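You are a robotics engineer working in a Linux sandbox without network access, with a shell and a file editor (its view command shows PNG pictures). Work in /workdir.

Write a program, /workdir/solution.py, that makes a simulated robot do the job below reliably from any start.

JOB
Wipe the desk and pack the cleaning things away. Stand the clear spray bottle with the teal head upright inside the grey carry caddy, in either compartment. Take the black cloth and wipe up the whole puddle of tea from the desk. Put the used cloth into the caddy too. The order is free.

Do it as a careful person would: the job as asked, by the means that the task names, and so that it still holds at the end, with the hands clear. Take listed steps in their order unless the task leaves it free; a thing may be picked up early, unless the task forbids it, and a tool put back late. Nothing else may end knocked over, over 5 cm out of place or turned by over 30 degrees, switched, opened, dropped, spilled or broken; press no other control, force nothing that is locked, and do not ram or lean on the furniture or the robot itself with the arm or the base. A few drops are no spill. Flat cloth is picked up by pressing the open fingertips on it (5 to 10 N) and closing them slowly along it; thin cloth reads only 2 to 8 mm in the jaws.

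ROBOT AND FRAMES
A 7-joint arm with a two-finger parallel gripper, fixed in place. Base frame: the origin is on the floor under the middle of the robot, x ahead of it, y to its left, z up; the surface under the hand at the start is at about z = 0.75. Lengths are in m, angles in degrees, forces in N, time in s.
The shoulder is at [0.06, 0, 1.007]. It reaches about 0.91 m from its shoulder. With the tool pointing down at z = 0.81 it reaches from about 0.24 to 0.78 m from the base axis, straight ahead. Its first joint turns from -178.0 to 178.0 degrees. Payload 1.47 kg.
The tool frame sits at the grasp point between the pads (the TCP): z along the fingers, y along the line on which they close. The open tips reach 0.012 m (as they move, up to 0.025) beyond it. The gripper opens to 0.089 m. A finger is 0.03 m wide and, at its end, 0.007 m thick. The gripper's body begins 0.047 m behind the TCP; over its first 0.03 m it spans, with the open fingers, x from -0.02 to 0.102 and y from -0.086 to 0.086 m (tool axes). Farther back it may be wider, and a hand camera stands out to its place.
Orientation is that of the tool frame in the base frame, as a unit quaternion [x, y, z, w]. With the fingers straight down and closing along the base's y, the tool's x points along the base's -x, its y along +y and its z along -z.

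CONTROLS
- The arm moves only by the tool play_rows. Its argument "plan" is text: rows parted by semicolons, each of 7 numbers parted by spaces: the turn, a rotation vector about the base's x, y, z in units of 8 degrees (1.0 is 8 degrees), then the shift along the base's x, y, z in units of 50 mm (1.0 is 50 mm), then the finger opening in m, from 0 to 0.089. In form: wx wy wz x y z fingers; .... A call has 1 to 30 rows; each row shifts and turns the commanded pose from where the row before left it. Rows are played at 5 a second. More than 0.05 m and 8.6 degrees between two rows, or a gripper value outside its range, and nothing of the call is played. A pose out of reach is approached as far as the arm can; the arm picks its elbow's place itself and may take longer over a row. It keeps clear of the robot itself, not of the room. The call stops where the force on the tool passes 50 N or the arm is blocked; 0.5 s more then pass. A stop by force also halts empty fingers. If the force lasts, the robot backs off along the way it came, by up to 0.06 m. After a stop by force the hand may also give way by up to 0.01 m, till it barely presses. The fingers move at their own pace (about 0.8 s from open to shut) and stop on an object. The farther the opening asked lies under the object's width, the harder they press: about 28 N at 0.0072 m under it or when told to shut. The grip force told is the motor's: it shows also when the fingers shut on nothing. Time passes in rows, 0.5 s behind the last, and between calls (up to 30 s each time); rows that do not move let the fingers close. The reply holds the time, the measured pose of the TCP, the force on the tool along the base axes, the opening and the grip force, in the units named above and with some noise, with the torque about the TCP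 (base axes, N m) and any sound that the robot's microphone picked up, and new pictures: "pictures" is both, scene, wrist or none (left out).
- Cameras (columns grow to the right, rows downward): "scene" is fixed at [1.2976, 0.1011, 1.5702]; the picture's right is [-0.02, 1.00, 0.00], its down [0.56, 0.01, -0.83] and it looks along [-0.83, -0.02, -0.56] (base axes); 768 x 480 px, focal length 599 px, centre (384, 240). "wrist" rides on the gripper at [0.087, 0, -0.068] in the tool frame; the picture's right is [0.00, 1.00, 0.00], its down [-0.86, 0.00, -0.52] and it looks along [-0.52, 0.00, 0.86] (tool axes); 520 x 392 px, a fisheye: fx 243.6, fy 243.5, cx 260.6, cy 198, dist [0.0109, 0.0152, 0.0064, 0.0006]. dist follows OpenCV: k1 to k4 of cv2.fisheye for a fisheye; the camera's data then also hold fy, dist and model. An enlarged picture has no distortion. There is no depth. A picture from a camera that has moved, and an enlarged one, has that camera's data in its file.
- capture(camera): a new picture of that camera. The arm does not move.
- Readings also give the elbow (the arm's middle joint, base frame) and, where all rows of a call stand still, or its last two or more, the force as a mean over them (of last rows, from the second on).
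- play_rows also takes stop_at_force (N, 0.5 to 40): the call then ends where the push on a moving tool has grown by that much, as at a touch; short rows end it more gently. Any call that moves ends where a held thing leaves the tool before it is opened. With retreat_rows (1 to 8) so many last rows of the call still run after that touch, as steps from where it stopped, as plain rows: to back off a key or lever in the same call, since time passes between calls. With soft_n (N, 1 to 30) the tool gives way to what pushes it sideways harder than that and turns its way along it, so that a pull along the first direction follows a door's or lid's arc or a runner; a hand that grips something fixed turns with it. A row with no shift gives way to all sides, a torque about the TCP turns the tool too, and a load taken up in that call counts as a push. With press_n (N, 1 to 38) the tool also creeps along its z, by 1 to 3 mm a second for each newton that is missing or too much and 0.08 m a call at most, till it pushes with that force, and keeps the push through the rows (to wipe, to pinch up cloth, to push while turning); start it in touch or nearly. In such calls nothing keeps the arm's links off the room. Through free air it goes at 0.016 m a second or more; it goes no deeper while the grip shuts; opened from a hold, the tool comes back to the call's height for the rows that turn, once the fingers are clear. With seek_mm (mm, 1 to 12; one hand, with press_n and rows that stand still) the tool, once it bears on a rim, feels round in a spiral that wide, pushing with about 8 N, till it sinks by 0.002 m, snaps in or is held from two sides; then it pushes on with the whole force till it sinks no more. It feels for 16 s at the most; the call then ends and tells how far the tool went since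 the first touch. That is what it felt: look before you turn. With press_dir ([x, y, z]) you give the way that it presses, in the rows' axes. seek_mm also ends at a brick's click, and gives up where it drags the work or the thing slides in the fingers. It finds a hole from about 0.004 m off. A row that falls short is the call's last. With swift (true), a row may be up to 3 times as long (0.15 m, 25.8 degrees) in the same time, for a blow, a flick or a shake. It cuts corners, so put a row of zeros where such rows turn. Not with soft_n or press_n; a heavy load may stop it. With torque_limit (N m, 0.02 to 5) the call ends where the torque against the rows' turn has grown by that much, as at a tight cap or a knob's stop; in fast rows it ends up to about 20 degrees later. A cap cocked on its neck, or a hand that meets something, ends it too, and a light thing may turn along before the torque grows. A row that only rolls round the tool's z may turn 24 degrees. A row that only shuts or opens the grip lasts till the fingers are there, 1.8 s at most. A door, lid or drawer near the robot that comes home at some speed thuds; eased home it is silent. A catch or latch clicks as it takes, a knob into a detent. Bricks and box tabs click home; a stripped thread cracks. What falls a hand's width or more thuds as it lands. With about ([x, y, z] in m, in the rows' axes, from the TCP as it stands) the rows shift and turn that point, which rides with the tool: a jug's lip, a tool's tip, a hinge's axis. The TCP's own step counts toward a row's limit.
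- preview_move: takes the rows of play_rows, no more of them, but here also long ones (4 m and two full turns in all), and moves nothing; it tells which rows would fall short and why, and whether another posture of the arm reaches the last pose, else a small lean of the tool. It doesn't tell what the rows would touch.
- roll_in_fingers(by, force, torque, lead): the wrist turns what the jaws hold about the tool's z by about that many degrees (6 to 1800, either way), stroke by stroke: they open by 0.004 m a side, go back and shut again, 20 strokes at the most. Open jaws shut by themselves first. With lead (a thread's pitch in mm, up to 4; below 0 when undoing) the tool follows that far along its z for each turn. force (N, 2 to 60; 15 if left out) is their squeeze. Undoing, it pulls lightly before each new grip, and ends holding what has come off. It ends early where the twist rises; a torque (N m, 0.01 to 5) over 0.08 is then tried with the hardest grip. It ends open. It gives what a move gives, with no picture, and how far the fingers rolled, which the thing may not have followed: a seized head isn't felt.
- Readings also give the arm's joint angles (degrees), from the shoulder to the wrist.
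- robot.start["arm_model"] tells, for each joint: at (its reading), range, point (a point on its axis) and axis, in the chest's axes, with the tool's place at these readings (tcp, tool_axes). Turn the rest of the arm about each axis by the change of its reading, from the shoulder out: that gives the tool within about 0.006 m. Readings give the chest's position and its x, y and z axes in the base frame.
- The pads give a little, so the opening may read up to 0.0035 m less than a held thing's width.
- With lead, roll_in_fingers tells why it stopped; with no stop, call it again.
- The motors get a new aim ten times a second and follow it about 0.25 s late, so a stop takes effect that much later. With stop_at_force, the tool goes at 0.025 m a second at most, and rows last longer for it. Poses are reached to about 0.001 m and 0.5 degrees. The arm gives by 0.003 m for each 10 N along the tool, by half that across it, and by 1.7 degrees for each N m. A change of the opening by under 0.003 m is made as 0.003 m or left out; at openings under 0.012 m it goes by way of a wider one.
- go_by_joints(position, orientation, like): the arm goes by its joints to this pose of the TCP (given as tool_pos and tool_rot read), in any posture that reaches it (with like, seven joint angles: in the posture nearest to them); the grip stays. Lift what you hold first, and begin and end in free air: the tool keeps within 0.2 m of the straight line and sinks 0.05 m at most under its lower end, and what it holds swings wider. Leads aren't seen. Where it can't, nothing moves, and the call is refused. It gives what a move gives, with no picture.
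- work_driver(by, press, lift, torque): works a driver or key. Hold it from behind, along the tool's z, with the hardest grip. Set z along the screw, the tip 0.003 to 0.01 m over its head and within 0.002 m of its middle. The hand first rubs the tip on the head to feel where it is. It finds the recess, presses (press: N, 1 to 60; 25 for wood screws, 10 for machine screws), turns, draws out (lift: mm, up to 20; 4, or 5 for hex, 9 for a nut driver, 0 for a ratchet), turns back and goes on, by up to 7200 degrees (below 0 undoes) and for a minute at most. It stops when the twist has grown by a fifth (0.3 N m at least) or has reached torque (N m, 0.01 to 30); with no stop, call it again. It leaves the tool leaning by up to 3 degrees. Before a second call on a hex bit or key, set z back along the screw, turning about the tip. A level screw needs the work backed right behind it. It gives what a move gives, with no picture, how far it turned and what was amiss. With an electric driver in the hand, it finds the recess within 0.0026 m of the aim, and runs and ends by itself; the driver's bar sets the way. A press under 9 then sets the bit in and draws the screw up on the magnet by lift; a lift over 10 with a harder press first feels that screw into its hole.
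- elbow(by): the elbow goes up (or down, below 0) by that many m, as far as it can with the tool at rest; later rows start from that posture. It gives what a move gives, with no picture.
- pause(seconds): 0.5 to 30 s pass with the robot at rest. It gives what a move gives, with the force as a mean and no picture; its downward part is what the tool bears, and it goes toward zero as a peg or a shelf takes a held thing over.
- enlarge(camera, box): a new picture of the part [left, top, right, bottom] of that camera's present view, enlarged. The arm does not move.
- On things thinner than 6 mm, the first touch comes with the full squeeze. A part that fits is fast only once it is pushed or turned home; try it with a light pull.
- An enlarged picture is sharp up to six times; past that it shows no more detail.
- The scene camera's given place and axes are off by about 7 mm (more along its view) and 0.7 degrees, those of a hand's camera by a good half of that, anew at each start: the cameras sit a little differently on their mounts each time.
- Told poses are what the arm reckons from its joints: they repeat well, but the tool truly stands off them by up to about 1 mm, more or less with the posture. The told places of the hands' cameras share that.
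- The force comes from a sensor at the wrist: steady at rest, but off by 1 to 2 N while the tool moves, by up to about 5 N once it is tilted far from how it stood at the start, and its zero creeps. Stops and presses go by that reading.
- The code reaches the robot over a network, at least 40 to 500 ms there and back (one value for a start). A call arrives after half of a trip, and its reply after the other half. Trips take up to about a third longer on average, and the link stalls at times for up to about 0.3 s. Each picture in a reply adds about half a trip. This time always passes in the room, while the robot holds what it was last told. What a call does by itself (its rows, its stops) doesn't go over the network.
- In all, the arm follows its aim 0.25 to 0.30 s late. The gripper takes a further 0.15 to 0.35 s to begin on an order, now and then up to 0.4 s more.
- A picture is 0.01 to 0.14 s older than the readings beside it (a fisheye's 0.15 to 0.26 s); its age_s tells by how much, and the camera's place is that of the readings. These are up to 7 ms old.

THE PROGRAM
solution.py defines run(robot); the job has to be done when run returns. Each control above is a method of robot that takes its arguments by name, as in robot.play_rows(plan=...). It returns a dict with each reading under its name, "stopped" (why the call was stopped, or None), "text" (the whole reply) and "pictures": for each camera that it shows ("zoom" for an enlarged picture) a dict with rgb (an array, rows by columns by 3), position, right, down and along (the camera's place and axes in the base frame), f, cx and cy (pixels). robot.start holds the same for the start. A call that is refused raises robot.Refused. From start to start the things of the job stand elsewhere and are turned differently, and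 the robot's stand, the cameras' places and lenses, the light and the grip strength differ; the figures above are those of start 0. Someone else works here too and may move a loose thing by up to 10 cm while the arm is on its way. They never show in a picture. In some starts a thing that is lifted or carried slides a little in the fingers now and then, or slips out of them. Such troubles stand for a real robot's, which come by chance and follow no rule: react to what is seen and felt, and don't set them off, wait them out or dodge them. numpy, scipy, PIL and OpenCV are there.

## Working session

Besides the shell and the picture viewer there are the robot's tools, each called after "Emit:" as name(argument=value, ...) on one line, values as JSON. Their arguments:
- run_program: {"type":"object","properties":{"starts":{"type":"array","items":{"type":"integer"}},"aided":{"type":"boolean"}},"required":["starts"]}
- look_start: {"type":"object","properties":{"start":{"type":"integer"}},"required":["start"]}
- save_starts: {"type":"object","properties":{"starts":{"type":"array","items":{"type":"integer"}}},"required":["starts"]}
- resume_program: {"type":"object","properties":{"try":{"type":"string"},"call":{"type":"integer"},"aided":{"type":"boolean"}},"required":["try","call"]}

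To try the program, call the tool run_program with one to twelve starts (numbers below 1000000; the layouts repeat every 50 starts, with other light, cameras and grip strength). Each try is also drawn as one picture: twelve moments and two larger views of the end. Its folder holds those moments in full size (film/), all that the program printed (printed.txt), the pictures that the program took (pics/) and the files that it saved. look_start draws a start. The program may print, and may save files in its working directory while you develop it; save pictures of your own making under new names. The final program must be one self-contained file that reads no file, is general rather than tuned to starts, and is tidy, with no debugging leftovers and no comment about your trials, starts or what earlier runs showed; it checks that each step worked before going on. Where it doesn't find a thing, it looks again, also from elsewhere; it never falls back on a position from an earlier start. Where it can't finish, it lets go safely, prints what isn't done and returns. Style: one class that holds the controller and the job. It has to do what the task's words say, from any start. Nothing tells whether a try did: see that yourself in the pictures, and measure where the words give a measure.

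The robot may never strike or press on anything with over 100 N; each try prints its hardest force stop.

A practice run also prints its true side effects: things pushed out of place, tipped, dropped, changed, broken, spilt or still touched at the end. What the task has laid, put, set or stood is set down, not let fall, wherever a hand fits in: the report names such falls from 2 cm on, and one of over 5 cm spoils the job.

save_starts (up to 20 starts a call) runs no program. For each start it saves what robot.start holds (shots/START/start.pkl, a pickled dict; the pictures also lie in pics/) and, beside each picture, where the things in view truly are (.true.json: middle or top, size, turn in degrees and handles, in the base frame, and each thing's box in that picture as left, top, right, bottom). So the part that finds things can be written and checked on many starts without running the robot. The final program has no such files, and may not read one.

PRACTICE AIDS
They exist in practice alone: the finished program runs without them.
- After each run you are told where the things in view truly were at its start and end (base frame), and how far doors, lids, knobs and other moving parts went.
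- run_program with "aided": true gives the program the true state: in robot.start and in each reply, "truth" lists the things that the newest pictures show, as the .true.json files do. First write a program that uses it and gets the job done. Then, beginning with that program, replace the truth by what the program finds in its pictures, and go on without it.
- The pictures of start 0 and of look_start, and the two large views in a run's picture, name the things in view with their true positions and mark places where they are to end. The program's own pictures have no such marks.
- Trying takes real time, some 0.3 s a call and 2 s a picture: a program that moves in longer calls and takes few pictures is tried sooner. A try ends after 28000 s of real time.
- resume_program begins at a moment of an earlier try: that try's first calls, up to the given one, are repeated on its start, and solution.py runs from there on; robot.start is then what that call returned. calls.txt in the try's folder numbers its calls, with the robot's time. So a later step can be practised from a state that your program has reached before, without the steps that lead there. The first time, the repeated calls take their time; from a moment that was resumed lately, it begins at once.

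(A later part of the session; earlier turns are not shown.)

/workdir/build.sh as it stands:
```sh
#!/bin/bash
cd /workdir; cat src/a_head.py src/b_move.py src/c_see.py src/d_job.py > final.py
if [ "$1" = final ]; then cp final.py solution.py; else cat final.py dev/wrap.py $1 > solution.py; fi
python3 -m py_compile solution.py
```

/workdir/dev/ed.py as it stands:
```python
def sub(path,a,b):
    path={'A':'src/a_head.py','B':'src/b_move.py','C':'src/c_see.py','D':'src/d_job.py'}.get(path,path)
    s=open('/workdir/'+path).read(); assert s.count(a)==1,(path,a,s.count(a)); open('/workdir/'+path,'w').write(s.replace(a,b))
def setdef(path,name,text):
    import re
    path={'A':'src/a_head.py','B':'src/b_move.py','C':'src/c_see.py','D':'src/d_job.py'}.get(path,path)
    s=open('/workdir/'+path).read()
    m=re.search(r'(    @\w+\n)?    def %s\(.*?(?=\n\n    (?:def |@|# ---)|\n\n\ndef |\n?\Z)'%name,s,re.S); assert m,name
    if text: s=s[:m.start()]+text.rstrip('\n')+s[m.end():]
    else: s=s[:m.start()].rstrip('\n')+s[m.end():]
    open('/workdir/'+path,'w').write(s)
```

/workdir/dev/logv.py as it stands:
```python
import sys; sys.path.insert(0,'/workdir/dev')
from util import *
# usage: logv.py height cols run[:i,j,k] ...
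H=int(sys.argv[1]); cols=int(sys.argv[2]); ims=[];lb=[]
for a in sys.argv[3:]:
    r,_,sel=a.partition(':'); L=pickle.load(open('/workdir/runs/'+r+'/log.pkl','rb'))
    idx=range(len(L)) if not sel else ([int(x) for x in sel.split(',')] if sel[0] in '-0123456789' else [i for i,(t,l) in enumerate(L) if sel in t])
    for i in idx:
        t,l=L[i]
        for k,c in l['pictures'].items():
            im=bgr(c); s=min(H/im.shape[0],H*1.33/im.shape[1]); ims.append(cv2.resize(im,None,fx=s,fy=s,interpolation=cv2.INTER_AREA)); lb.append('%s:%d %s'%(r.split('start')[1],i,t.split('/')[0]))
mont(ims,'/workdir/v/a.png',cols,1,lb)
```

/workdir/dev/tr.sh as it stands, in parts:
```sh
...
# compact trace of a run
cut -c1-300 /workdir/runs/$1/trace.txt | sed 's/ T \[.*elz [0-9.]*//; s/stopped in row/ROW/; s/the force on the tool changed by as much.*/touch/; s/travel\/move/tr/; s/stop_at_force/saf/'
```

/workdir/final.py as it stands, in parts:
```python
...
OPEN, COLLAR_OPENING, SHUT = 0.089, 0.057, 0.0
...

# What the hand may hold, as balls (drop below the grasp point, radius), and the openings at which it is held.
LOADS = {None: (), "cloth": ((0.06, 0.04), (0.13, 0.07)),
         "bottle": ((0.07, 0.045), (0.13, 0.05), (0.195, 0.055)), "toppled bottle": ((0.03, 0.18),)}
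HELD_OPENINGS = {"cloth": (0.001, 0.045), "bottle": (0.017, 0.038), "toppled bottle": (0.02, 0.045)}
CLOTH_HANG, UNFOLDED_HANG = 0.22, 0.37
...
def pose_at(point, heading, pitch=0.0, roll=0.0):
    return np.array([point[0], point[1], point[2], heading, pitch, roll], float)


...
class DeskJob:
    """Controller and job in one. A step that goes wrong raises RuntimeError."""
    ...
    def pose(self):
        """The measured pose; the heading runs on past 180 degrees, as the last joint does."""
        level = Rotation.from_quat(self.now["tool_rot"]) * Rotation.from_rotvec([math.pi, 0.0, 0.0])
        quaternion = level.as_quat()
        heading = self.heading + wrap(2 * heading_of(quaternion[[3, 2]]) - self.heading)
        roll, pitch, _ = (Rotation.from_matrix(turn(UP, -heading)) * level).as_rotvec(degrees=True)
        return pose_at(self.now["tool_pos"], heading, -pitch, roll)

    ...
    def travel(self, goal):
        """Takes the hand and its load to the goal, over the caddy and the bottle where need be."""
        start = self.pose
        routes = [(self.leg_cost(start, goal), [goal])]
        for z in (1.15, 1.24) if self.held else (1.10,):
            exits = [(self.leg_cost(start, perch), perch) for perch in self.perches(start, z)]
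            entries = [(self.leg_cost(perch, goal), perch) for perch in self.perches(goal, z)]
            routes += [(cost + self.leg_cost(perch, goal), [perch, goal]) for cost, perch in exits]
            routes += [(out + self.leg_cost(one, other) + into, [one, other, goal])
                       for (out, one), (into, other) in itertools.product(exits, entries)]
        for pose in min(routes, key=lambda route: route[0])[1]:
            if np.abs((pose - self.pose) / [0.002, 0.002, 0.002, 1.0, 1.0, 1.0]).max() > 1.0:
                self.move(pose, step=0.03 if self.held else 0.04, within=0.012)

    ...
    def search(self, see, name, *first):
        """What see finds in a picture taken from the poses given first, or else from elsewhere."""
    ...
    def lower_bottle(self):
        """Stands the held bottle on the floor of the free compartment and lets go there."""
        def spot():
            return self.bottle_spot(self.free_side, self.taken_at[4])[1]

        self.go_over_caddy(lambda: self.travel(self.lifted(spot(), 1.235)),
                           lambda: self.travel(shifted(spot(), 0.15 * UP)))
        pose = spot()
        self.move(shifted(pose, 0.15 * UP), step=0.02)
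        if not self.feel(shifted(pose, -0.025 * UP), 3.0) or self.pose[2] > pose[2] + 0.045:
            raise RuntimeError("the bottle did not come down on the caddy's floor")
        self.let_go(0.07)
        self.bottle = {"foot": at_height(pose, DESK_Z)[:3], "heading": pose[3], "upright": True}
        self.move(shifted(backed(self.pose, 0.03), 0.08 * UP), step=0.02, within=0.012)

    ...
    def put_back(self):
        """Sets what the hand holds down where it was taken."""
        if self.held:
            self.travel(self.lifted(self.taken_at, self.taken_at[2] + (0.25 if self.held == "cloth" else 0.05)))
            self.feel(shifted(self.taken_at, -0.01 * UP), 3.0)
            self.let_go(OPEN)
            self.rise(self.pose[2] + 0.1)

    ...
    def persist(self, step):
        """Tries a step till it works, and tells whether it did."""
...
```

View /workdir/runs/041_start416/film.png

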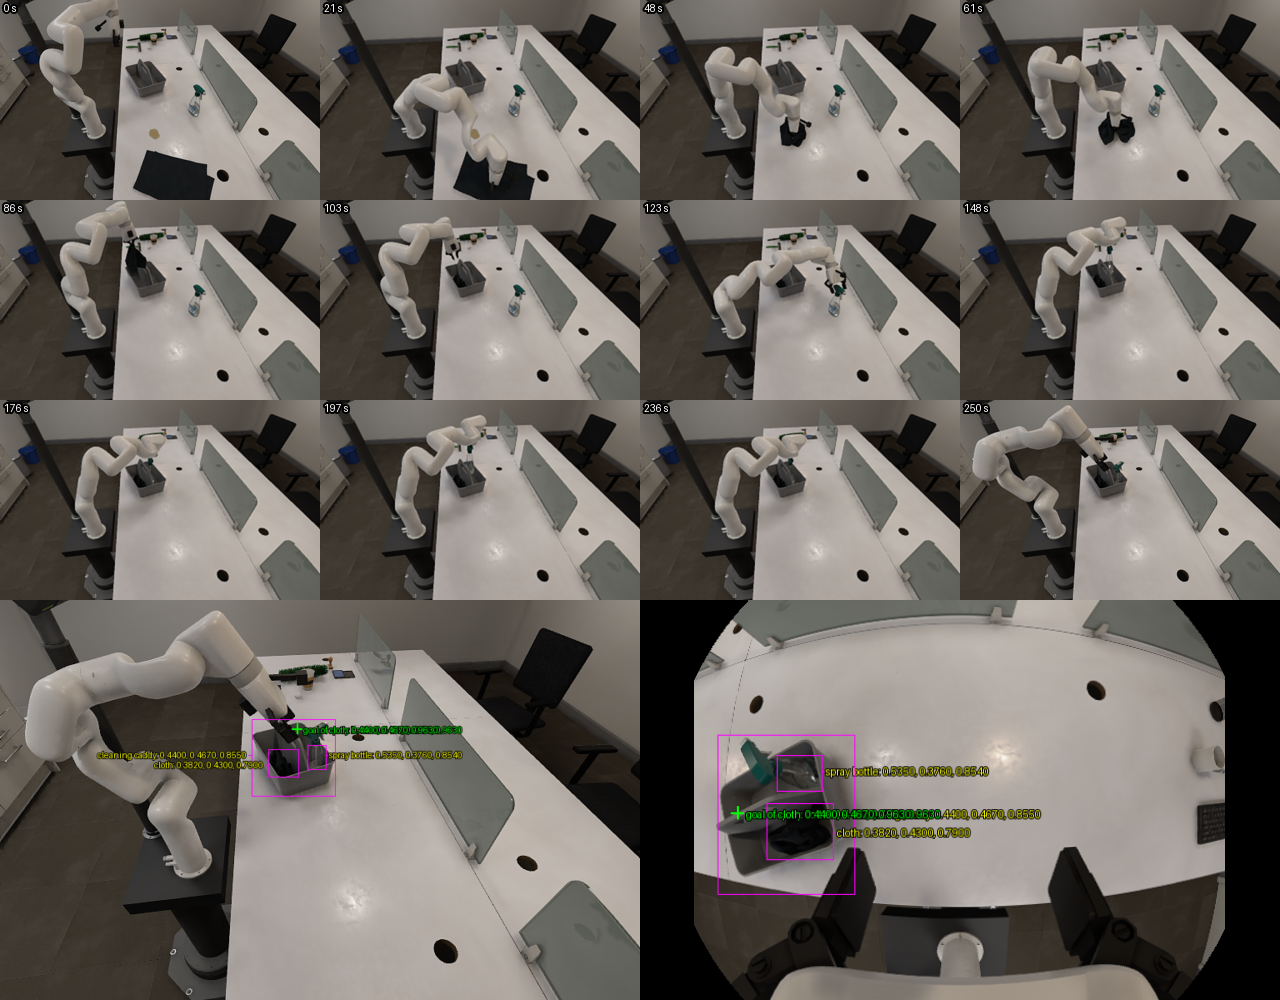

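```bash
cd /workdir && python3 - <<'E'
import glob,re
out=[]
for f in sorted(glob.glob('runs/*/trace.txt')):
    z=[re.search(r'\} \S+ \S+ (\S+)',l)[1] for l in open(f) if re.search(r'^\S+ \S*lower_bottle/feel',l)]
    sl=[l.strip()[:60] for l in open(f.replace('trace','printed')) if 'slip' in l and 'FAULT' not in open(f.replace('trace','printed')).read()]
    if z: out.append((f.split('/')[1],z,sl))
print(len(out))
for o in out:
    if any(abs(float(x)-0.99)>0.0035 for x in o[1]) or o[2]: print(o)
E
cut -c1-330 runs/041_start416/trace.txt | sed 's/ q \[.*elz [0-9.]*//; s/stopped in row/ROW/; s/travel\/move/tr/' | tail -7 | cut -c1-260;  cut -c1-330 runs/041_start409/trace.txt | sed 's/ q \[.*elz [0-9.]*//; s/stopped in row/ROW/; s/travel\/move/tr/' | grep -A8 -m1 "clasp_bottle" | cut -c1-260; python3 dev/logv.py 392 3 041_start416:14,15,18 041_start410:caddy_stayed
```

```text
104
('012_start10010', ['1.017'], [])
('012_start2004', ['1.016'], [])
('012_start750017', ['1.012'], [])
('015_start23', ['0.993'], ['pack_bottle: the bottle slipped out of the fingers'])
('016_start72', ['0.990'], ['pack_bottle: the bottle slipped out of the fingers'])
('026_start203', ['1.023'], [])
('026_start218', ['1.016'], [])
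('041_start409', ['0.991'], ['pack_bottle: the bottle slipped out of the fingers'])
('041_start416', ['1.040', '1.040', '1.039', '1.039', '1.039'], ['withdraw: the bottle slipped out of the fingers'])
247.0 recover/set_grip  0.589 0.327 1.150 39 45 -0 F [-1.2, -0.2, 0.2] o 0.0888 0.1 T [0.0, -0.12, -0.06]  
    recover None
249.9 withdraw/tr  0.420 -0.000 1.250 0 32 -0 F [-0.9, 0.1, 0.3] o 0.0888 0.0 T [-0.01, -0.09, 0.0]  
    TRUTH spray bottle [0.535, 0.376, 0.854] 41.0 0 None
    TRUTH cleaning caddy [0.44, 0.467, 0.855] -71.0 0 None
    TRUTH cloth [0.382, 0.43, 0.79] None None 0.861
  pic 35 
145.4 pack_bottle/pick_bottle/clasp_bottle/set_grip  0.764 0.019 0.986 -71 45 -0 F [-0.8, -0.8, 0.8] o 0.0248 26.7 T [0.15, -0.05, 0.12]  
147.6 pack_bottle/pick_bottle/move  0.764 0.019 1.067 -71 45 -0 F [-0.8, -0.3, 0.6] o 0.0 21.9 T [0.07, -0.06, 0.12] ROW 7: the held thing left the tool; the commanded pose is now the measured one 
150.8 recover/let_go/set_grip  0.764 0.019 1.067 -71 45 -0 F [-0.5, -0.5, 0.7] o 0.0301 0.1 T [0.12, -0.02, 0.09]  
152.8 recover/rise/move  0.724 0.018 1.151 -71 45 -0 F [-0.8, -0.6, 0.4] o 0.0301 0.0 T [0.1, -0.06, 0.12]  
155.0 recover/set_grip  0.724 0.018 1.151 -71 45 -0 F [-0.8, -0.5, 0.6] o 0.0889 0.0 T [0.11, -0.06, 0.12]  
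    recover None
157.3 pack_bottle/bottle_packed/look_into_caddy/find_caddy/search/tr  0.724 0.018 1.150 -20 45 -0 F [-0.1, -0.2, 0.6] o 0.0889 0.1 T [0.04, 0.06, 0.04]  
160.8 pack_bottle/bottle_packed/look_into_caddy/find_caddy/search/tr  0.316 0.280 1.208 48 20 0 F [0.8, -0.1, -0.3] o 0.0889 0.1 T [0.03, 0.11, 0.04]  
    TRUTH spray bottle [0.773, -0.008, 0.85] -71.0 0 None
```

View /workdir/v/a.png

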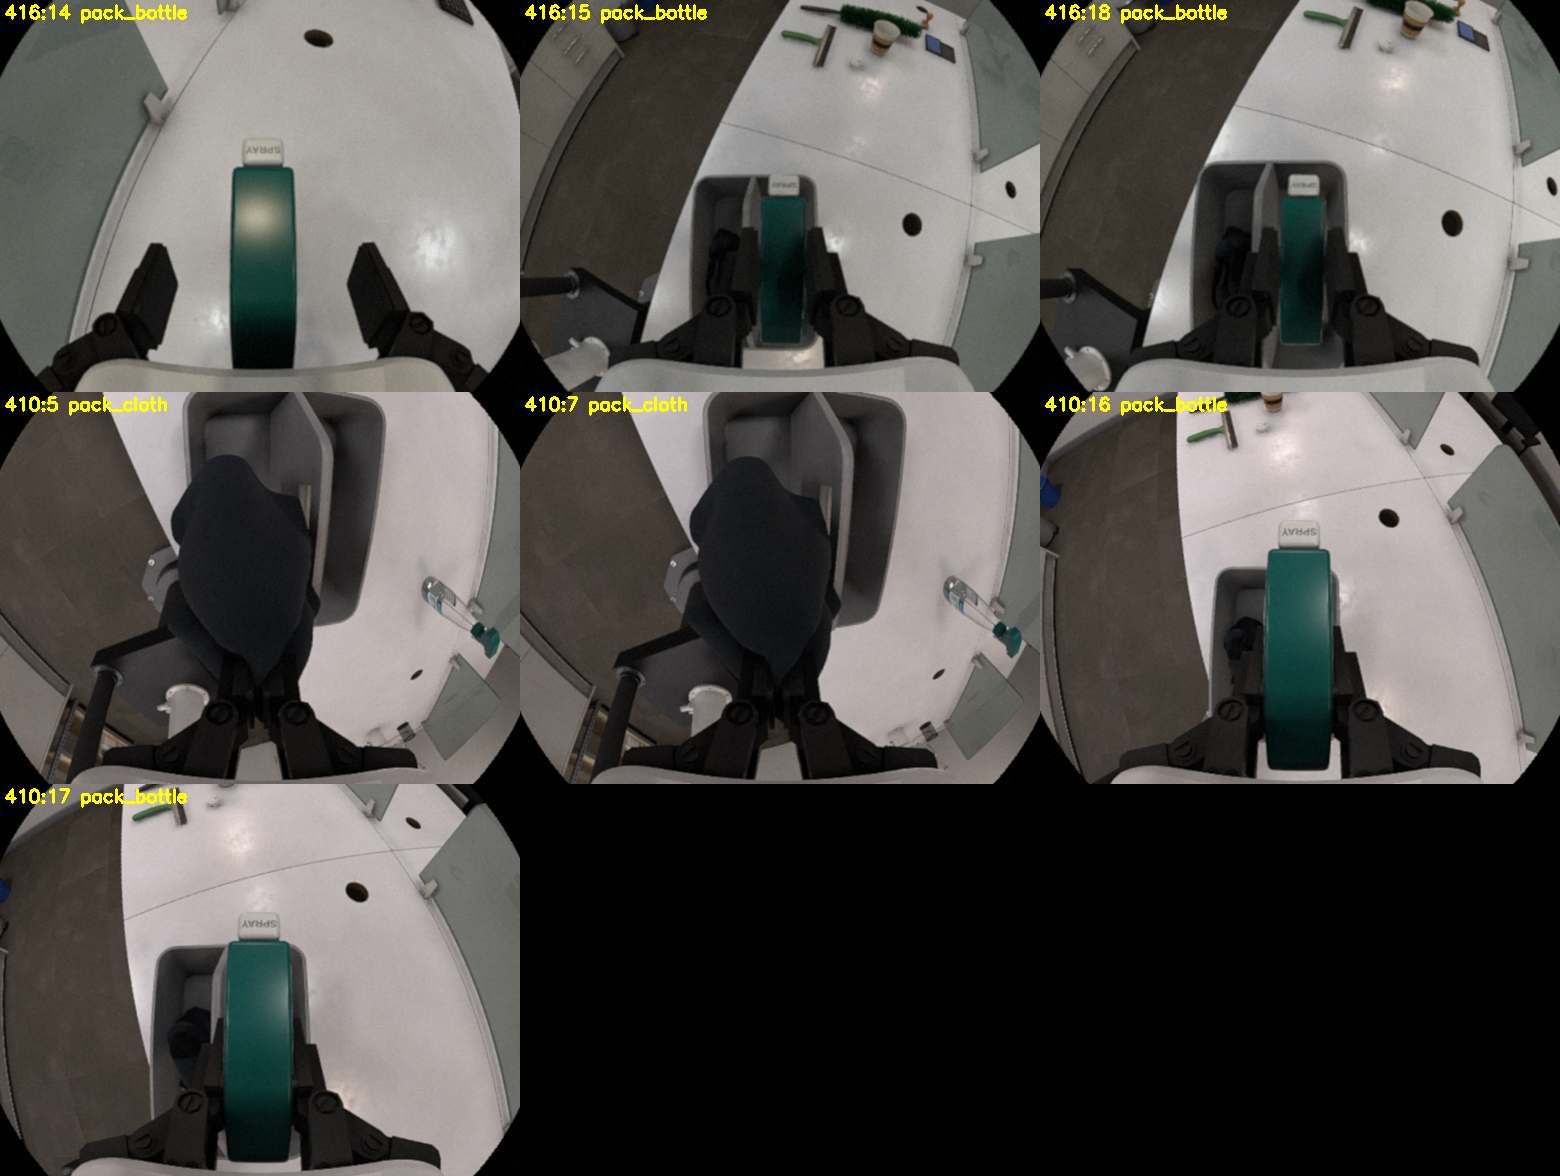

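```bash
cd /workdir/dev && cat > e.py <<'E'
from ed import *
sub('A','''# What the hand may hold, as balls (drop below the grasp point, radius), and the openings at which it is held.
LOADS = {None: (), "cloth": ((0.06, 0.04), (0.13, 0.07)),
         "bottle": ((0.07, 0.045), (0.13, 0.05), (0.195, 0.055)), "toppled bottle": ((0.03, 0.18),)}
''','''# How far the bottle can slide down before its head leaves the fingertips.
BOTTLE_SLIDE = 0.055
# What the hand may hold, as balls (drop below the grasp point, radius), and the openings at which it is held.
LOADS = {None: (), "cloth": ((0.06, 0.04), (0.13, 0.07)), "toppled bottle": ((0.03, 0.18),),
         "bottle": ((0.07, 0.045), (0.13, 0.05), (0.195, 0.055), (0.195 + BOTTLE_SLIDE, 0.05))}
''')
sub('B','for z in (1.15, 1.24) if self.held','for z in (1.15, 1.24, 1.30) if self.held')
sub('D','self.pose[2] > pose[2] + 0.045:','self.pose[2] > pose[2] + BOTTLE_SLIDE + 0.02:')
sub('D','(0.25 if self.held == "cloth" else 0.05)','(0.25 if self.held == "cloth" else 0.08)')
E
python3 e.py; cd ..; cat > v/z.py <<'E'

def _exp(self):
    self.heading=45.0
    self.grip=SHUT; self.held='bottle'; self.taken_at=pose_at((0.765,0.066,0.986),-71.0,45.0)
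    self.caddy=np.array([0.432,0.472,108.0]); self.free_side=-1
    print(self.persist(self.pack_bottle)); self.persist(self.withdraw)
DeskJob.run=_exp
E
./build.sh v/z.py; grep -n "13[1-9]\.. s\|14[0-5]\.. s" runs/041_start416/calls.txt
```

```text
51:51 131.3 s play_rows
52:52 133.8 s play_rows
53:53 138.2 s play_rows
54:54 138.2 s capture
55:55 141.6 s play_rows
56:56 141.6 s capture
57:57 145.1 s play_rows
58:58 145.1 s capture
```

Emit:
resume_program(try="041_start416", call=51, aided=true)

```text
start 416: the program ran to its end; ended at 170 s after 21 calls; force stops 0; side effects: none; picture: runs/042_start416/film.png
truly, at the start (base frame, m): spray bottle middle [0.764, 0.069, 0.85], turned -71.0 degrees; cleaning caddy middle [0.432, 0.472, 0.855], turned -72.0 degrees; cloth middle [0.521, -0.386, 0.752], its own corners [[0.391, -0.19, 0.751], [0.44, -0.204, 0.751], [0.745, -0.411, 0.751], [0.731, -0.328, 0.751]], 54% lying open
truly, at the end (base frame, m): spray bottle middle [0.478, 0.508, 0.854], turned 107.0 degrees; cleaning caddy middle [0.432, 0.472, 0.855], turned -72.0 degrees; cloth middle [0.373, 0.435, 0.79], its own corners [[0.347, 0.424, 0.755], [0.343, 0.42, 0.758], [0.353, 0.45, 0.755], [0.358, 0.435, 0.758]], 9% lying open
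truly, parts that move: spray nozzle turns from 0 (shut) to 90 (open) degrees: 0 at the start, 0 to 0 on the way, 0 at the end; spray trigger turns from 0 (shut) to 19 (open) degrees: -0 at the start, -0 to -0 on the way, -0 at the end
True
```

Emit:
resume_program(try="041_start416", call=55, aided=true)

```text
start 416: the program ran to its end; ended at 178 s after 21 calls; force stops 0; side effects: none; picture: runs/043_start416/film.png
truly, at the start (base frame, m): spray bottle middle [0.764, 0.069, 0.85], turned -71.0 degrees; cleaning caddy middle [0.432, 0.472, 0.855], turned -72.0 degrees; cloth middle [0.521, -0.386, 0.752], its own corners [[0.391, -0.19, 0.751], [0.44, -0.204, 0.751], [0.745, -0.411, 0.751], [0.731, -0.328, 0.751]], 54% lying open
truly, at the end (base frame, m): spray bottle middle [0.478, 0.505, 0.854], turned 107.0 degrees; cleaning caddy middle [0.432, 0.472, 0.855], turned -72.0 degrees; cloth middle [0.373, 0.435, 0.79], its own corners [[0.347, 0.424, 0.755], [0.343, 0.42, 0.758], [0.353, 0.45, 0.755], [0.358, 0.435, 0.758]], 9% lying open
truly, parts that move: spray nozzle turns from 0 (shut) to 90 (open) degrees: 0 at the start, 0 to 0 on the way, 0 at the end; spray trigger turns from 0 (shut) to 19 (open) degrees: -0 at the start, -0 to -0 on the way, -0 at the end
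True
```

```bash
cd /workdir && ./build.sh final && wc solution.py && cat solution.py | sed -n 1,420p
```

```text
 1142  6438 58923 solution.py
"""Wipe up the tea with the cloth, then pack the cloth and the spray bottle into the caddy.

A pose is (x, y, z, heading, pitch, roll) in metres and degrees. At zero pitch and roll the
fingers point down with the hand camera on the side of the heading; pitch swings the fingers
toward the heading and roll swings them to its left.
"""
import itertools
import math

import cv2
import numpy as np
from scipy import ndimage, optimize, spatial
from scipy.spatial.transform import Rotation

UP = np.array([0.0, 0.0, 1.0])
DESK_Z, DESK_EDGE = 0.75, 0.24
WORK_AREA = ((0.10, 1.02), (-0.80, 0.90))

SHOULDER = np.array([0.06, 0.0, 1.007])
ARM_SPAN = 0.648
WRIST_BACK, WRIST_ASIDE = 0.247, 0.076
OPEN, COLLAR_OPENING, SHUT = 0.089, 0.057, 0.0
EASY_POSTURE = [0.0, -41.0, 0.0, 117.0, 0.0, 72.0, 0.0]
SURVEY_POSES = np.array([(0.42, 0.0, 1.25, 0.0, 32.0, 0.0), (0.36, 0.28, 1.25, 45.0, 30.0, 0.0),
                         (0.36, -0.28, 1.25, -45.0, 30.0, 0.0), (0.58, 0.0, 1.25, 0.0, 45.0, 0.0)])

CADDY_HALF = np.array([0.18, 0.13])
CADDY_CORNER = 0.035
RIM_Z, HANDLE_Z = DESK_Z + 0.11, DESK_Z + 0.21
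HANDLE_HALF = 0.115

# The teal parts of the bottle, about its foot: x toward the nozzle, z along the bottle.
HEAD_PROFILES = (
    ((-0.042, 0.230), (-0.038, 0.249), (-0.010, 0.256), (0.052, 0.254), (0.052, 0.236), (0.020, 0.229)),
    ((-0.035, 0.229), (-0.020, 0.215), (0.014, 0.215), (0.021, 0.229)),
)
HEAD_WIDTH = 0.025
NECK_RINGS = ((0.0115, 0.203, 0.215), (0.017, 0.182, 0.203))
HEAD_MIDDLE = np.array([0.002, 0.0, 0.232])
LEAST_HEAD_FIT = 0.68
HEAD_GRIP_Z, COLLAR_Z = 0.236, 0.192
BODY_HALF_DEPTH = 0.024
LYING_Z, LYING_TILT = DESK_Z + 0.015, 95.0
HANDY_REACH = 0.585

# How far the bottle can slide down before its head leaves the fingertips.
BOTTLE_SLIDE = 0.055
# What the hand may hold, as balls (drop below the grasp point, radius), and the openings at which it is held.
LOADS = {None: (), "cloth": ((0.06, 0.04), (0.13, 0.07)), "toppled bottle": ((0.03, 0.18),),
         "bottle": ((0.07, 0.045), (0.13, 0.05), (0.195, 0.055), (0.195 + BOTTLE_SLIDE, 0.05))}
HELD_OPENINGS = {"cloth": (0.001, 0.045), "bottle": (0.017, 0.038), "toppled bottle": (0.02, 0.045)}
CLOTH_HANG, UNFOLDED_HANG = 0.22, 0.37
ATTEMPTS = 5


def along(heading):
    """Level unit vector of a heading."""
    return np.array([math.cos(math.radians(heading)), math.sin(math.radians(heading)), 0.0])


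def heading_of(vector):
    return math.degrees(math.atan2(vector[1], vector[0]))


def wrap(angle):
    return (angle + 180.0) % 360.0 - 180.0


def turn(axis, angle):
    return Rotation.from_rotvec(np.asarray(axis, float) * angle, degrees=True).as_matrix()


def axes_of(pose):
    """The tool's axes at a pose, as the columns of a matrix."""
    swing = Rotation.from_rotvec([pose[5], -pose[4], 0.0], degrees=True).as_matrix()
    return turn(UP, pose[3]) @ swing @ np.diag([1.0, -1.0, -1.0])


def pose_at(point, heading, pitch=0.0, roll=0.0):
    return np.array([point[0], point[1], point[2], heading, pitch, roll], float)


def shifted(pose, shift):
    return pose + np.r_[shift, 0.0, 0.0, 0.0]


def at_height(pose, z):
    return np.r_[pose[:2], z, pose[3:]]


def backed(pose, distance):
    """The pose drawn back along the fingers."""
    return shifted(pose, -distance * axes_of(pose)[:, 2])


def box(xs, ys, zs):
    return np.array(list(itertools.product(xs, ys, zs)), float)


class DeskJob:
    """Controller and job in one. A step that goes wrong raises RuntimeError."""

    def __init__(self, robot):
        self.robot = robot
        self.now = robot.start
        self.heading = -math.copysign(180.0, self.now["joint angles"][6])
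        self.grip = OPEN
        self.held = None
        self.taken_at = None
        self.troubled = self.cramped = False
        self.rim = self.rim_outline()
        self.head = self.head_parts()
        self.caddy = None
        self.bottle = None
        self.cloth = None
        self.tea = None
        self.free_side = 1

    # ------------------------------------------------------------------ moving

    @property
    def pose(self):
        """The measured pose; the heading runs on past 180 degrees, as the last joint does."""
        level = Rotation.from_quat(self.now["tool_rot"]) * Rotation.from_rotvec([math.pi, 0.0, 0.0])
        quaternion = level.as_quat()
        heading = self.heading + wrap(2 * heading_of(quaternion[[3, 2]]) - self.heading)
        roll, pitch, _ = (Rotation.from_matrix(turn(UP, -heading)) * level).as_rotvec(degrees=True)
        return pose_at(self.now["tool_pos"], heading, -pitch, roll)

    def play(self, rows, **options):
        """Plays rows (turn in degrees, shift in m, opening) and tells why they stopped, if they did."""
        for first in range(0, len(rows), 30):
            batch = rows[first:first + 30]
            plan = ";".join(" ".join(f"{value:.5f}" for value in (*spin / 8.0, *shift / 0.05, opening))
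                            for spin, shift, opening in batch)
            self.now = self.robot.play_rows(plan=plan, **options)
            self.heading += sum(spin[2] for spin, _, _ in batch) / 2
            self.heading = self.pose[3]
            if self.held and not self.holds(self.held):
                lost, self.held = self.held, None
                raise RuntimeError(f"the {lost} slipped out of the fingers")
            if self.now["stopped"]:
                return self.now["stopped"]
        return None

    @staticmethod
    def between(start, goal, step, degrees):
        count = max(np.linalg.norm(goal[:3] - start[:3]) / step, np.linalg.norm(goal[3:] - start[3:]) / degrees)
        return np.linspace(start, goal, max(math.ceil(count), 1) + 1)

    def rows_through(self, goals, step):
        rows, start = [], self.pose
        for goal in goals:
            poses = self.between(start, goal, step, min(8.0, 250.0 * step))
            for one, other in zip(poses, poses[1:]):
                spin = Rotation.from_matrix(axes_of(other) @ axes_of(one).T).as_rotvec(degrees=True)
                rows.append((spin, other[:3] - one[:3], self.grip))
            start = goal
        return rows

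    def rest(self, count):
        return [(np.zeros(3), np.zeros(3), self.grip)] * count

    def move(self, *goals, step=0.035, within=0.004):
        """Goes in straight lines through the goals and checks that the last was reached."""
        for _ in range(2):
            stopped = self.play(self.rows_through(goals, step) + self.rest(1))
            if stopped:
                raise RuntimeError(f"a move ended early: {stopped}")
            error = self.pose - goals[-1]
            if np.linalg.norm(error[:3]) < within and np.linalg.norm(error[3:]) < 400.0 * within:
                return
            goals = goals[-1:]
        self.cramped = True
        raise RuntimeError("the arm fell short of a pose")

    def feel(self, goal, force):
        """Goes slowly toward the goal and tells whether it touched something on the way."""
        return bool(self.play(self.rows_through([goal], 0.02), stop_at_force=force))

    def rise(self, z):
        self.move(self.lifted(self.pose, z), step=0.02, within=0.012)

    def unwind(self):
        """Takes the arm out of a posture that hinders it."""
        home = SURVEY_POSES[0] if self.held is None else pose_at(SURVEY_POSES[0][:3], 0.0, self.pose[4])
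        self.now = self.robot.go_by_joints(position=home[:3].tolist(), like=EASY_POSTURE,
                                           orientation=Rotation.from_matrix(axes_of(home)).as_quat().tolist())
        self.heading = 0.0

    def set_grip(self, *openings, **options):
        """Takes the fingers through these openings."""
        self.grip = openings[-1]
        return self.play([(np.zeros(3), np.zeros(3), opening) for opening in openings] + self.rest(3), **options)

    def holds(self, thing):
        least, most = HELD_OPENINGS[thing]
        return least < self.now["opening"] < most

    def let_go(self, opening):
        self.held = None
        self.set_grip(*np.linspace(self.now["opening"], opening, 5)[1:])

    # ------------------------------------------------------------------ planning

    @staticmethod
    def wrist_at(pose):
        """Where the forearm ends when the wrist's offset is turned toward the shoulder."""
        fingers = axes_of(pose)[:, 2]
        inward = SHOULDER - pose[:3]
        inward -= (inward @ fingers) * fingers
        return pose[:3] - WRIST_BACK * fingers + WRIST_ASIDE * inward / (np.linalg.norm(inward) + 1e-9)

    def slack(self, pose):
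        """How far the pose lies inside what the arm reaches with ease."""
        span = np.linalg.norm(self.wrist_at(pose) - SHOULDER)
        winding = abs(pose[3] - heading_of(pose[:3] - SHOULDER))
        return min(ARM_SPAN - span, span - 0.225, (125.0 - winding) * 0.002)

    def lifted(self, pose, z):
        """The pose at height z or above, drawn in where the arm doesn't reach straight up."""
        pose = at_height(pose, max(z, pose[2]))
        inward = -along(heading_of(pose[:3] - SHOULDER))
        for _ in range(30):
            if np.linalg.norm(self.wrist_at(pose) - SHOULDER) < ARM_SPAN - 0.006:
                break
            pose = shifted(pose, 0.01 * inward)
        return pose

    def aloft(self, pose, z):
        """The pose at height z or as high as the arm gets, with the fingers swung outward as far as that takes."""
        outward = 60.0 * along(heading_of(pose[:3] - SHOULDER) - pose[3])[:2]
        for height, share in itertools.product(np.arange(z, pose[2], -0.02), np.linspace(0.0, 1.0, 13)):
            high = np.r_[pose[:2], height, pose[3], (1.0 - share) * pose[4:] + share * outward]
            if self.slack(high) > 0.012:
                return high
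        return pose

    @staticmethod
    def facing(point, heading):
        """The same heading, wound to lie nearest to the direction from the shoulder to the point."""
        outward = heading_of(point - SHOULDER)
        return outward + wrap(heading - outward)

    def in_caddy(self, x, y, z):
        return np.r_[self.caddy[:2], z] + x * along(self.caddy[2]) + y * along(self.caddy[2] + 90)

    def about_caddy(self, points):
        return (np.atleast_2d(points) - np.r_[self.caddy[:2], 0.0]) @ turn(UP, self.caddy[2])

    def caddy_distance(self, points):
        """Distance of points from the caddy's walls and from its divider with the handle."""
        x, y, z = np.abs(self.about_caddy(points)).T
        beyond = np.column_stack([x, y]) - CADDY_HALF + CADDY_CORNER
        outside = np.linalg.norm(np.maximum(beyond, 0.0), axis=1) + np.minimum(beyond.max(axis=1), 0.0) - CADDY_CORNER
        wall = 0.003 + np.clip(RIM_Z - z, 0.0, None) * 0.15
        walls = np.hypot(np.maximum(np.abs(outside + wall) - 0.003, 0.0), np.maximum(z - RIM_Z, 0.0))
        slope = (HANDLE_Z - RIM_Z) / (CADDY_HALF[0] - HANDLE_HALF)
        over = np.max([z - HANDLE_Z, x - CADDY_HALF[0],
                       (z - HANDLE_Z + slope * (x - HANDLE_HALF)) / math.hypot(1.0, slope)], axis=0)
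        return np.minimum(walls, np.hypot(np.maximum(y - 0.006, 0.0), np.maximum(over, 0.0)))

    def room(self, pose, opening=None, load=(), mind_bottle=True):
        """The least gap between the hand, the arm or the load and the caddy or the bottle."""
        half = (self.now["opening"] if opening is None else opening) / 2
        balls = [(0.087, 0.0, -0.075, 0.026), (-0.06, 0.0, -0.13, 0.025), (0.0, 0.0, -0.17, 0.045),
                 (0.0, 0.0, -0.24, 0.05)]
        for side in (-1, 1):
            balls += [(0.0, side * half, 0.008, 0.016), (0.0, side * (half + 0.005), -0.022, 0.018),
                      (0.0, side * (0.046 + 0.54 * half), -0.05, 0.016), (0.0, side * 0.03, -0.08, 0.032),
                      (0.0, side * 0.025, -0.125, 0.036)]
        balls = np.array(balls)
        centres = np.vstack([pose[:3] + balls[:, :3] @ axes_of(pose).T, np.linspace(self.wrist_at(pose), SHOULDER, 9),
                             *(pose[:3] - drop * UP for drop, _ in load)])
        radii = np.r_[balls[:, 3], np.full(9, 0.055), [radius for _, radius in load]]
        gaps = np.full(len(radii), 1.0)
        if self.caddy is not None:
            gaps = self.caddy_distance(centres)
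        if self.bottle is not None and mind_bottle:
            run_on, radius, height = (0.0, 0.066, 0.256) if self.bottle["upright"] else (0.13, 0.14, 0.08)
            offset = centres - self.bottle["foot"] - run_on * along(self.bottle["heading"])
            gaps = np.minimum(gaps, np.hypot(np.maximum(np.hypot(offset[:, 0], offset[:, 1]) - radius, 0.0),
                                             np.maximum(offset[:, 2] - height, 0.0)))
        return float((gaps - radii).min())

    def leg_cost(self, start, goal):
        """Length of a straight move, with penalties for passing close to things or to the end of reach."""
        poses = self.between(start, goal, 0.03, 15.0)[1:]
        slack = min(self.slack(pose) for pose in poses)
        room = min(self.room(pose, load=LOADS[self.held]) for pose in poses)
        return (np.linalg.norm(goal[:3] - start[:3]) + 0.001 * abs(goal[3] - start[3])
                + 300.0 * max(0.004 - slack, 0.0) + 100.0 * max(0.01 - room, 0.0) + 10.0 * max(0.06 - room, 0.0))

    def perches(self, pose, z):
        """Poses at height z from which a pose may be entered, or to which it may be left."""
        outward = heading_of(pose[:3] - SHOULDER)
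        for back, share in ((0.0, 0.0), (0.0, 0.7), (0.08, 0.0), (0.08, 0.7), (0.18, 0.5)):
            perch = shifted(at_height(pose, max(z, pose[2])), -back * along(outward))
            perch[3] += share * (outward - pose[3])
            if self.slack(perch) > 0.004:
                yield perch

    def travel(self, goal):
        """Takes the hand and its load to the goal, over the caddy and the bottle where need be."""
        start = self.pose
        routes = [(self.leg_cost(start, goal), [goal])]
        for z in (1.15, 1.24, 1.30) if self.held else (1.10,):
            exits = [(self.leg_cost(start, perch), perch) for perch in self.perches(start, z)]
            entries = [(self.leg_cost(perch, goal), perch) for perch in self.perches(goal, z)]
            routes += [(cost + self.leg_cost(perch, goal), [perch, goal]) for cost, perch in exits]
            routes += [(out + self.leg_cost(one, other) + into, [one, other, goal])
                       for (out, one), (into, other) in itertools.product(exits, entries)]
        for pose in min(routes, key=lambda route: route[0])[1]:
            if np.abs((pose - self.pose) / [0.002, 0.002, 0.002, 1.0, 1.0, 1.0]).max() > 1.0:
                self.move(pose, step=0.03 if self.held else 0.04, within=0.012)

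    def viewpoint(self, target, height, back=0.0):
        """A pose from which the hand camera, at this height, sees the target clear of fingers and load."""
        outward = heading_of(target - SHOULDER)
        if self.held:
            target = target - 0.24 * along(outward + 90)
        for retreat in np.arange(back, back + 0.5, 0.02):
            camera = np.r_[target[:2], height] - retreat * along(outward)
            pose = pose_at(camera, outward, 20.0 + 0.6 * math.degrees(math.atan2(retreat, height - target[2])))
            pose[:3] -= axes_of(pose) @ [0.087, 0.0, -0.068]
            if self.slack(pose) > 0.02:
                return pose
        return SURVEY_POSES[0]

    # ------------------------------------------------------------------ pictures

    @staticmethod
    def project(view, points):
        offset = np.atleast_2d(points) - view["position"]
        x, y, z = offset @ view["right"], offset @ view["down"], offset @ view["along"]
        if view.get("model") == "fisheye":
            radius = np.hypot(x, y) + 1e-12
            angle = np.minimum(np.arctan2(radius, z), 1.6)
            scale = angle * np.polyval([*view["dist"][::-1], 1.0], angle ** 2) / radius
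        else:
            scale = 1.0 / np.maximum(z, 1e-4)
        return np.column_stack([view["cx"] + view["f"] * x * scale,
                                view["cy"] + view.get("fy", view["f"]) * y * scale])

    @staticmethod
    def on_plane(view, pixels, z):
        """Where the rays of these pixels meet the level plane at height z."""
        pixels = np.atleast_2d(np.asarray(pixels, float))
        x = (pixels[:, 0] - view["cx"]) / view["f"]
        y = (pixels[:, 1] - view["cy"]) / view.get("fy", view["f"])
        depth = np.ones_like(x)
        if view.get("model") == "fisheye":
            radius = np.hypot(x, y) + 1e-12
            angle = radius
            for _ in range(8):
                angle = radius / np.polyval([*view["dist"][::-1], 1.0], angle ** 2)
            x, y, depth = x * np.sin(angle) / radius, y * np.sin(angle) / radius, np.cos(angle)
        rays = np.outer(x, view["right"]) + np.outer(y, view["down"]) + np.outer(depth, view["along"])
        return view["position"] + rays * ((z - view["position"][2]) / np.minimum(rays[:, 2], -1e-3))[:, None]

    @staticmethod
    def sample(image, pixels):
        return ndimage.map_coordinates(image, pixels[:, ::-1].T, output=np.float32, order=1, cval=0.0)

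    def paint(self, view, mask, points, origin=(0, 0), zoom=1.0):
        """Fills the outline of a convex body into a mask."""
        pixels = (self.project(view, points) - origin + 0.5) * zoom - 0.5
        hull = cv2.convexHull(np.round(np.clip(pixels, -4000, 4000) * 16).astype(np.int32))
        cv2.fillConvexPoly(mask, hull, 1, shift=4)

    def develop(self, picture):
        """A picture with colours relative to the desk's, and a mask of what the hand leaves free."""
        view = dict(picture)
        rgb = cv2.GaussianBlur(view["rgb"].astype(np.float32), (0, 0), 0.7)
        blocked = np.zeros(rgb.shape[:2], np.uint8)
        if np.linalg.norm(view["position"] - self.pose[:3]) < 0.2:
            inner = self.now["opening"] / 2 - 0.003
            tip = 0.029 - 0.012 * (self.now["opening"] / OPEN) ** 2
            parts = [box((-0.04, 0.026), np.linspace(-0.07, 0.07, 7), (-0.10, -0.048))]
            for side in (-1, 1):
                parts.append(box((-0.018, 0.018), (side * inner, side * (inner + 0.015)), (-0.03, tip)))
                parts.append(box((-0.019, 0.019), (side * inner, side * (inner + 0.024)), (-0.05, tip - 0.035)))
                parts.append(box((-0.018, 0.018), (side * inner, side * (inner + 0.05)), (-0.08, tip - 0.066)))
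            for part in parts:
                self.paint(view, blocked, self.pose[:3] + part @ axes_of(self.pose).T)
        if view.get("model") == "fisheye":
            rows, columns = np.indices(blocked.shape)
            blocked[np.hypot(columns - view["cx"], rows - view["cy"]) > 1.12 * view["f"]] = 1
        free = blocked == 0
        rows, columns = np.nonzero(free[::4, ::4])
        colours = rgb[rows * 4, columns * 4]
        spots = self.on_plane(view, np.column_stack([columns, rows]) * 4, DESK_Z)
        on_desk = (np.abs(spots[:, 0] - 0.56) < 0.34) & (np.abs(spots[:, 1]) < 0.9)
        if on_desk.sum() > 200:
            colours = colours[on_desk]
        grey = colours.mean(axis=1)
        white = np.median(colours[grey >= 0.7 * np.percentile(grey, 97)], axis=0)
        view.update(colour=rgb / white, free=free.astype(np.float32))
        view["shade"] = np.log(view["colour"].mean(axis=2) + 0.05)
        return view

    def from_above(self, view, z, cell, area=WORK_AREA):
        """The picture laid onto the plane at height z: colours, seen cells, and each cell's place."""
        places = np.stack(np.meshgrid(np.arange(*area[0], cell), np.arange(*area[1], cell), [z],
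                                      indexing="ij"), axis=-1)[:, :, 0]
        pixels = self.project(view, places.reshape(-1, 3)).astype(np.float32).reshape(*places.shape[:2], 2)
        colour = cv2.remap(view["colour"], pixels, None, cv2.INTER_LINEAR, borderMode=cv2.BORDER_REPLICATE)
        seen = cv2.remap(view["free"], pixels, None, cv2.INTER_LINEAR) > 0.99
        return colour, seen, places

    @staticmethod
    def blobs(mask, least=1):
        """The connected parts of a mask, largest first."""
        count, labels, stats, _ = cv2.connectedComponentsWithStats(mask.astype(np.uint8))
        order = sorted(range(1, count), key=lambda label: -stats[label, cv2.CC_STAT_AREA])
        return [labels == label for label in order[:12] if stats[label, cv2.CC_STAT_AREA] >= least]

    # ------------------------------------------------------------------ finding things

    def see_tea(self, view):
```

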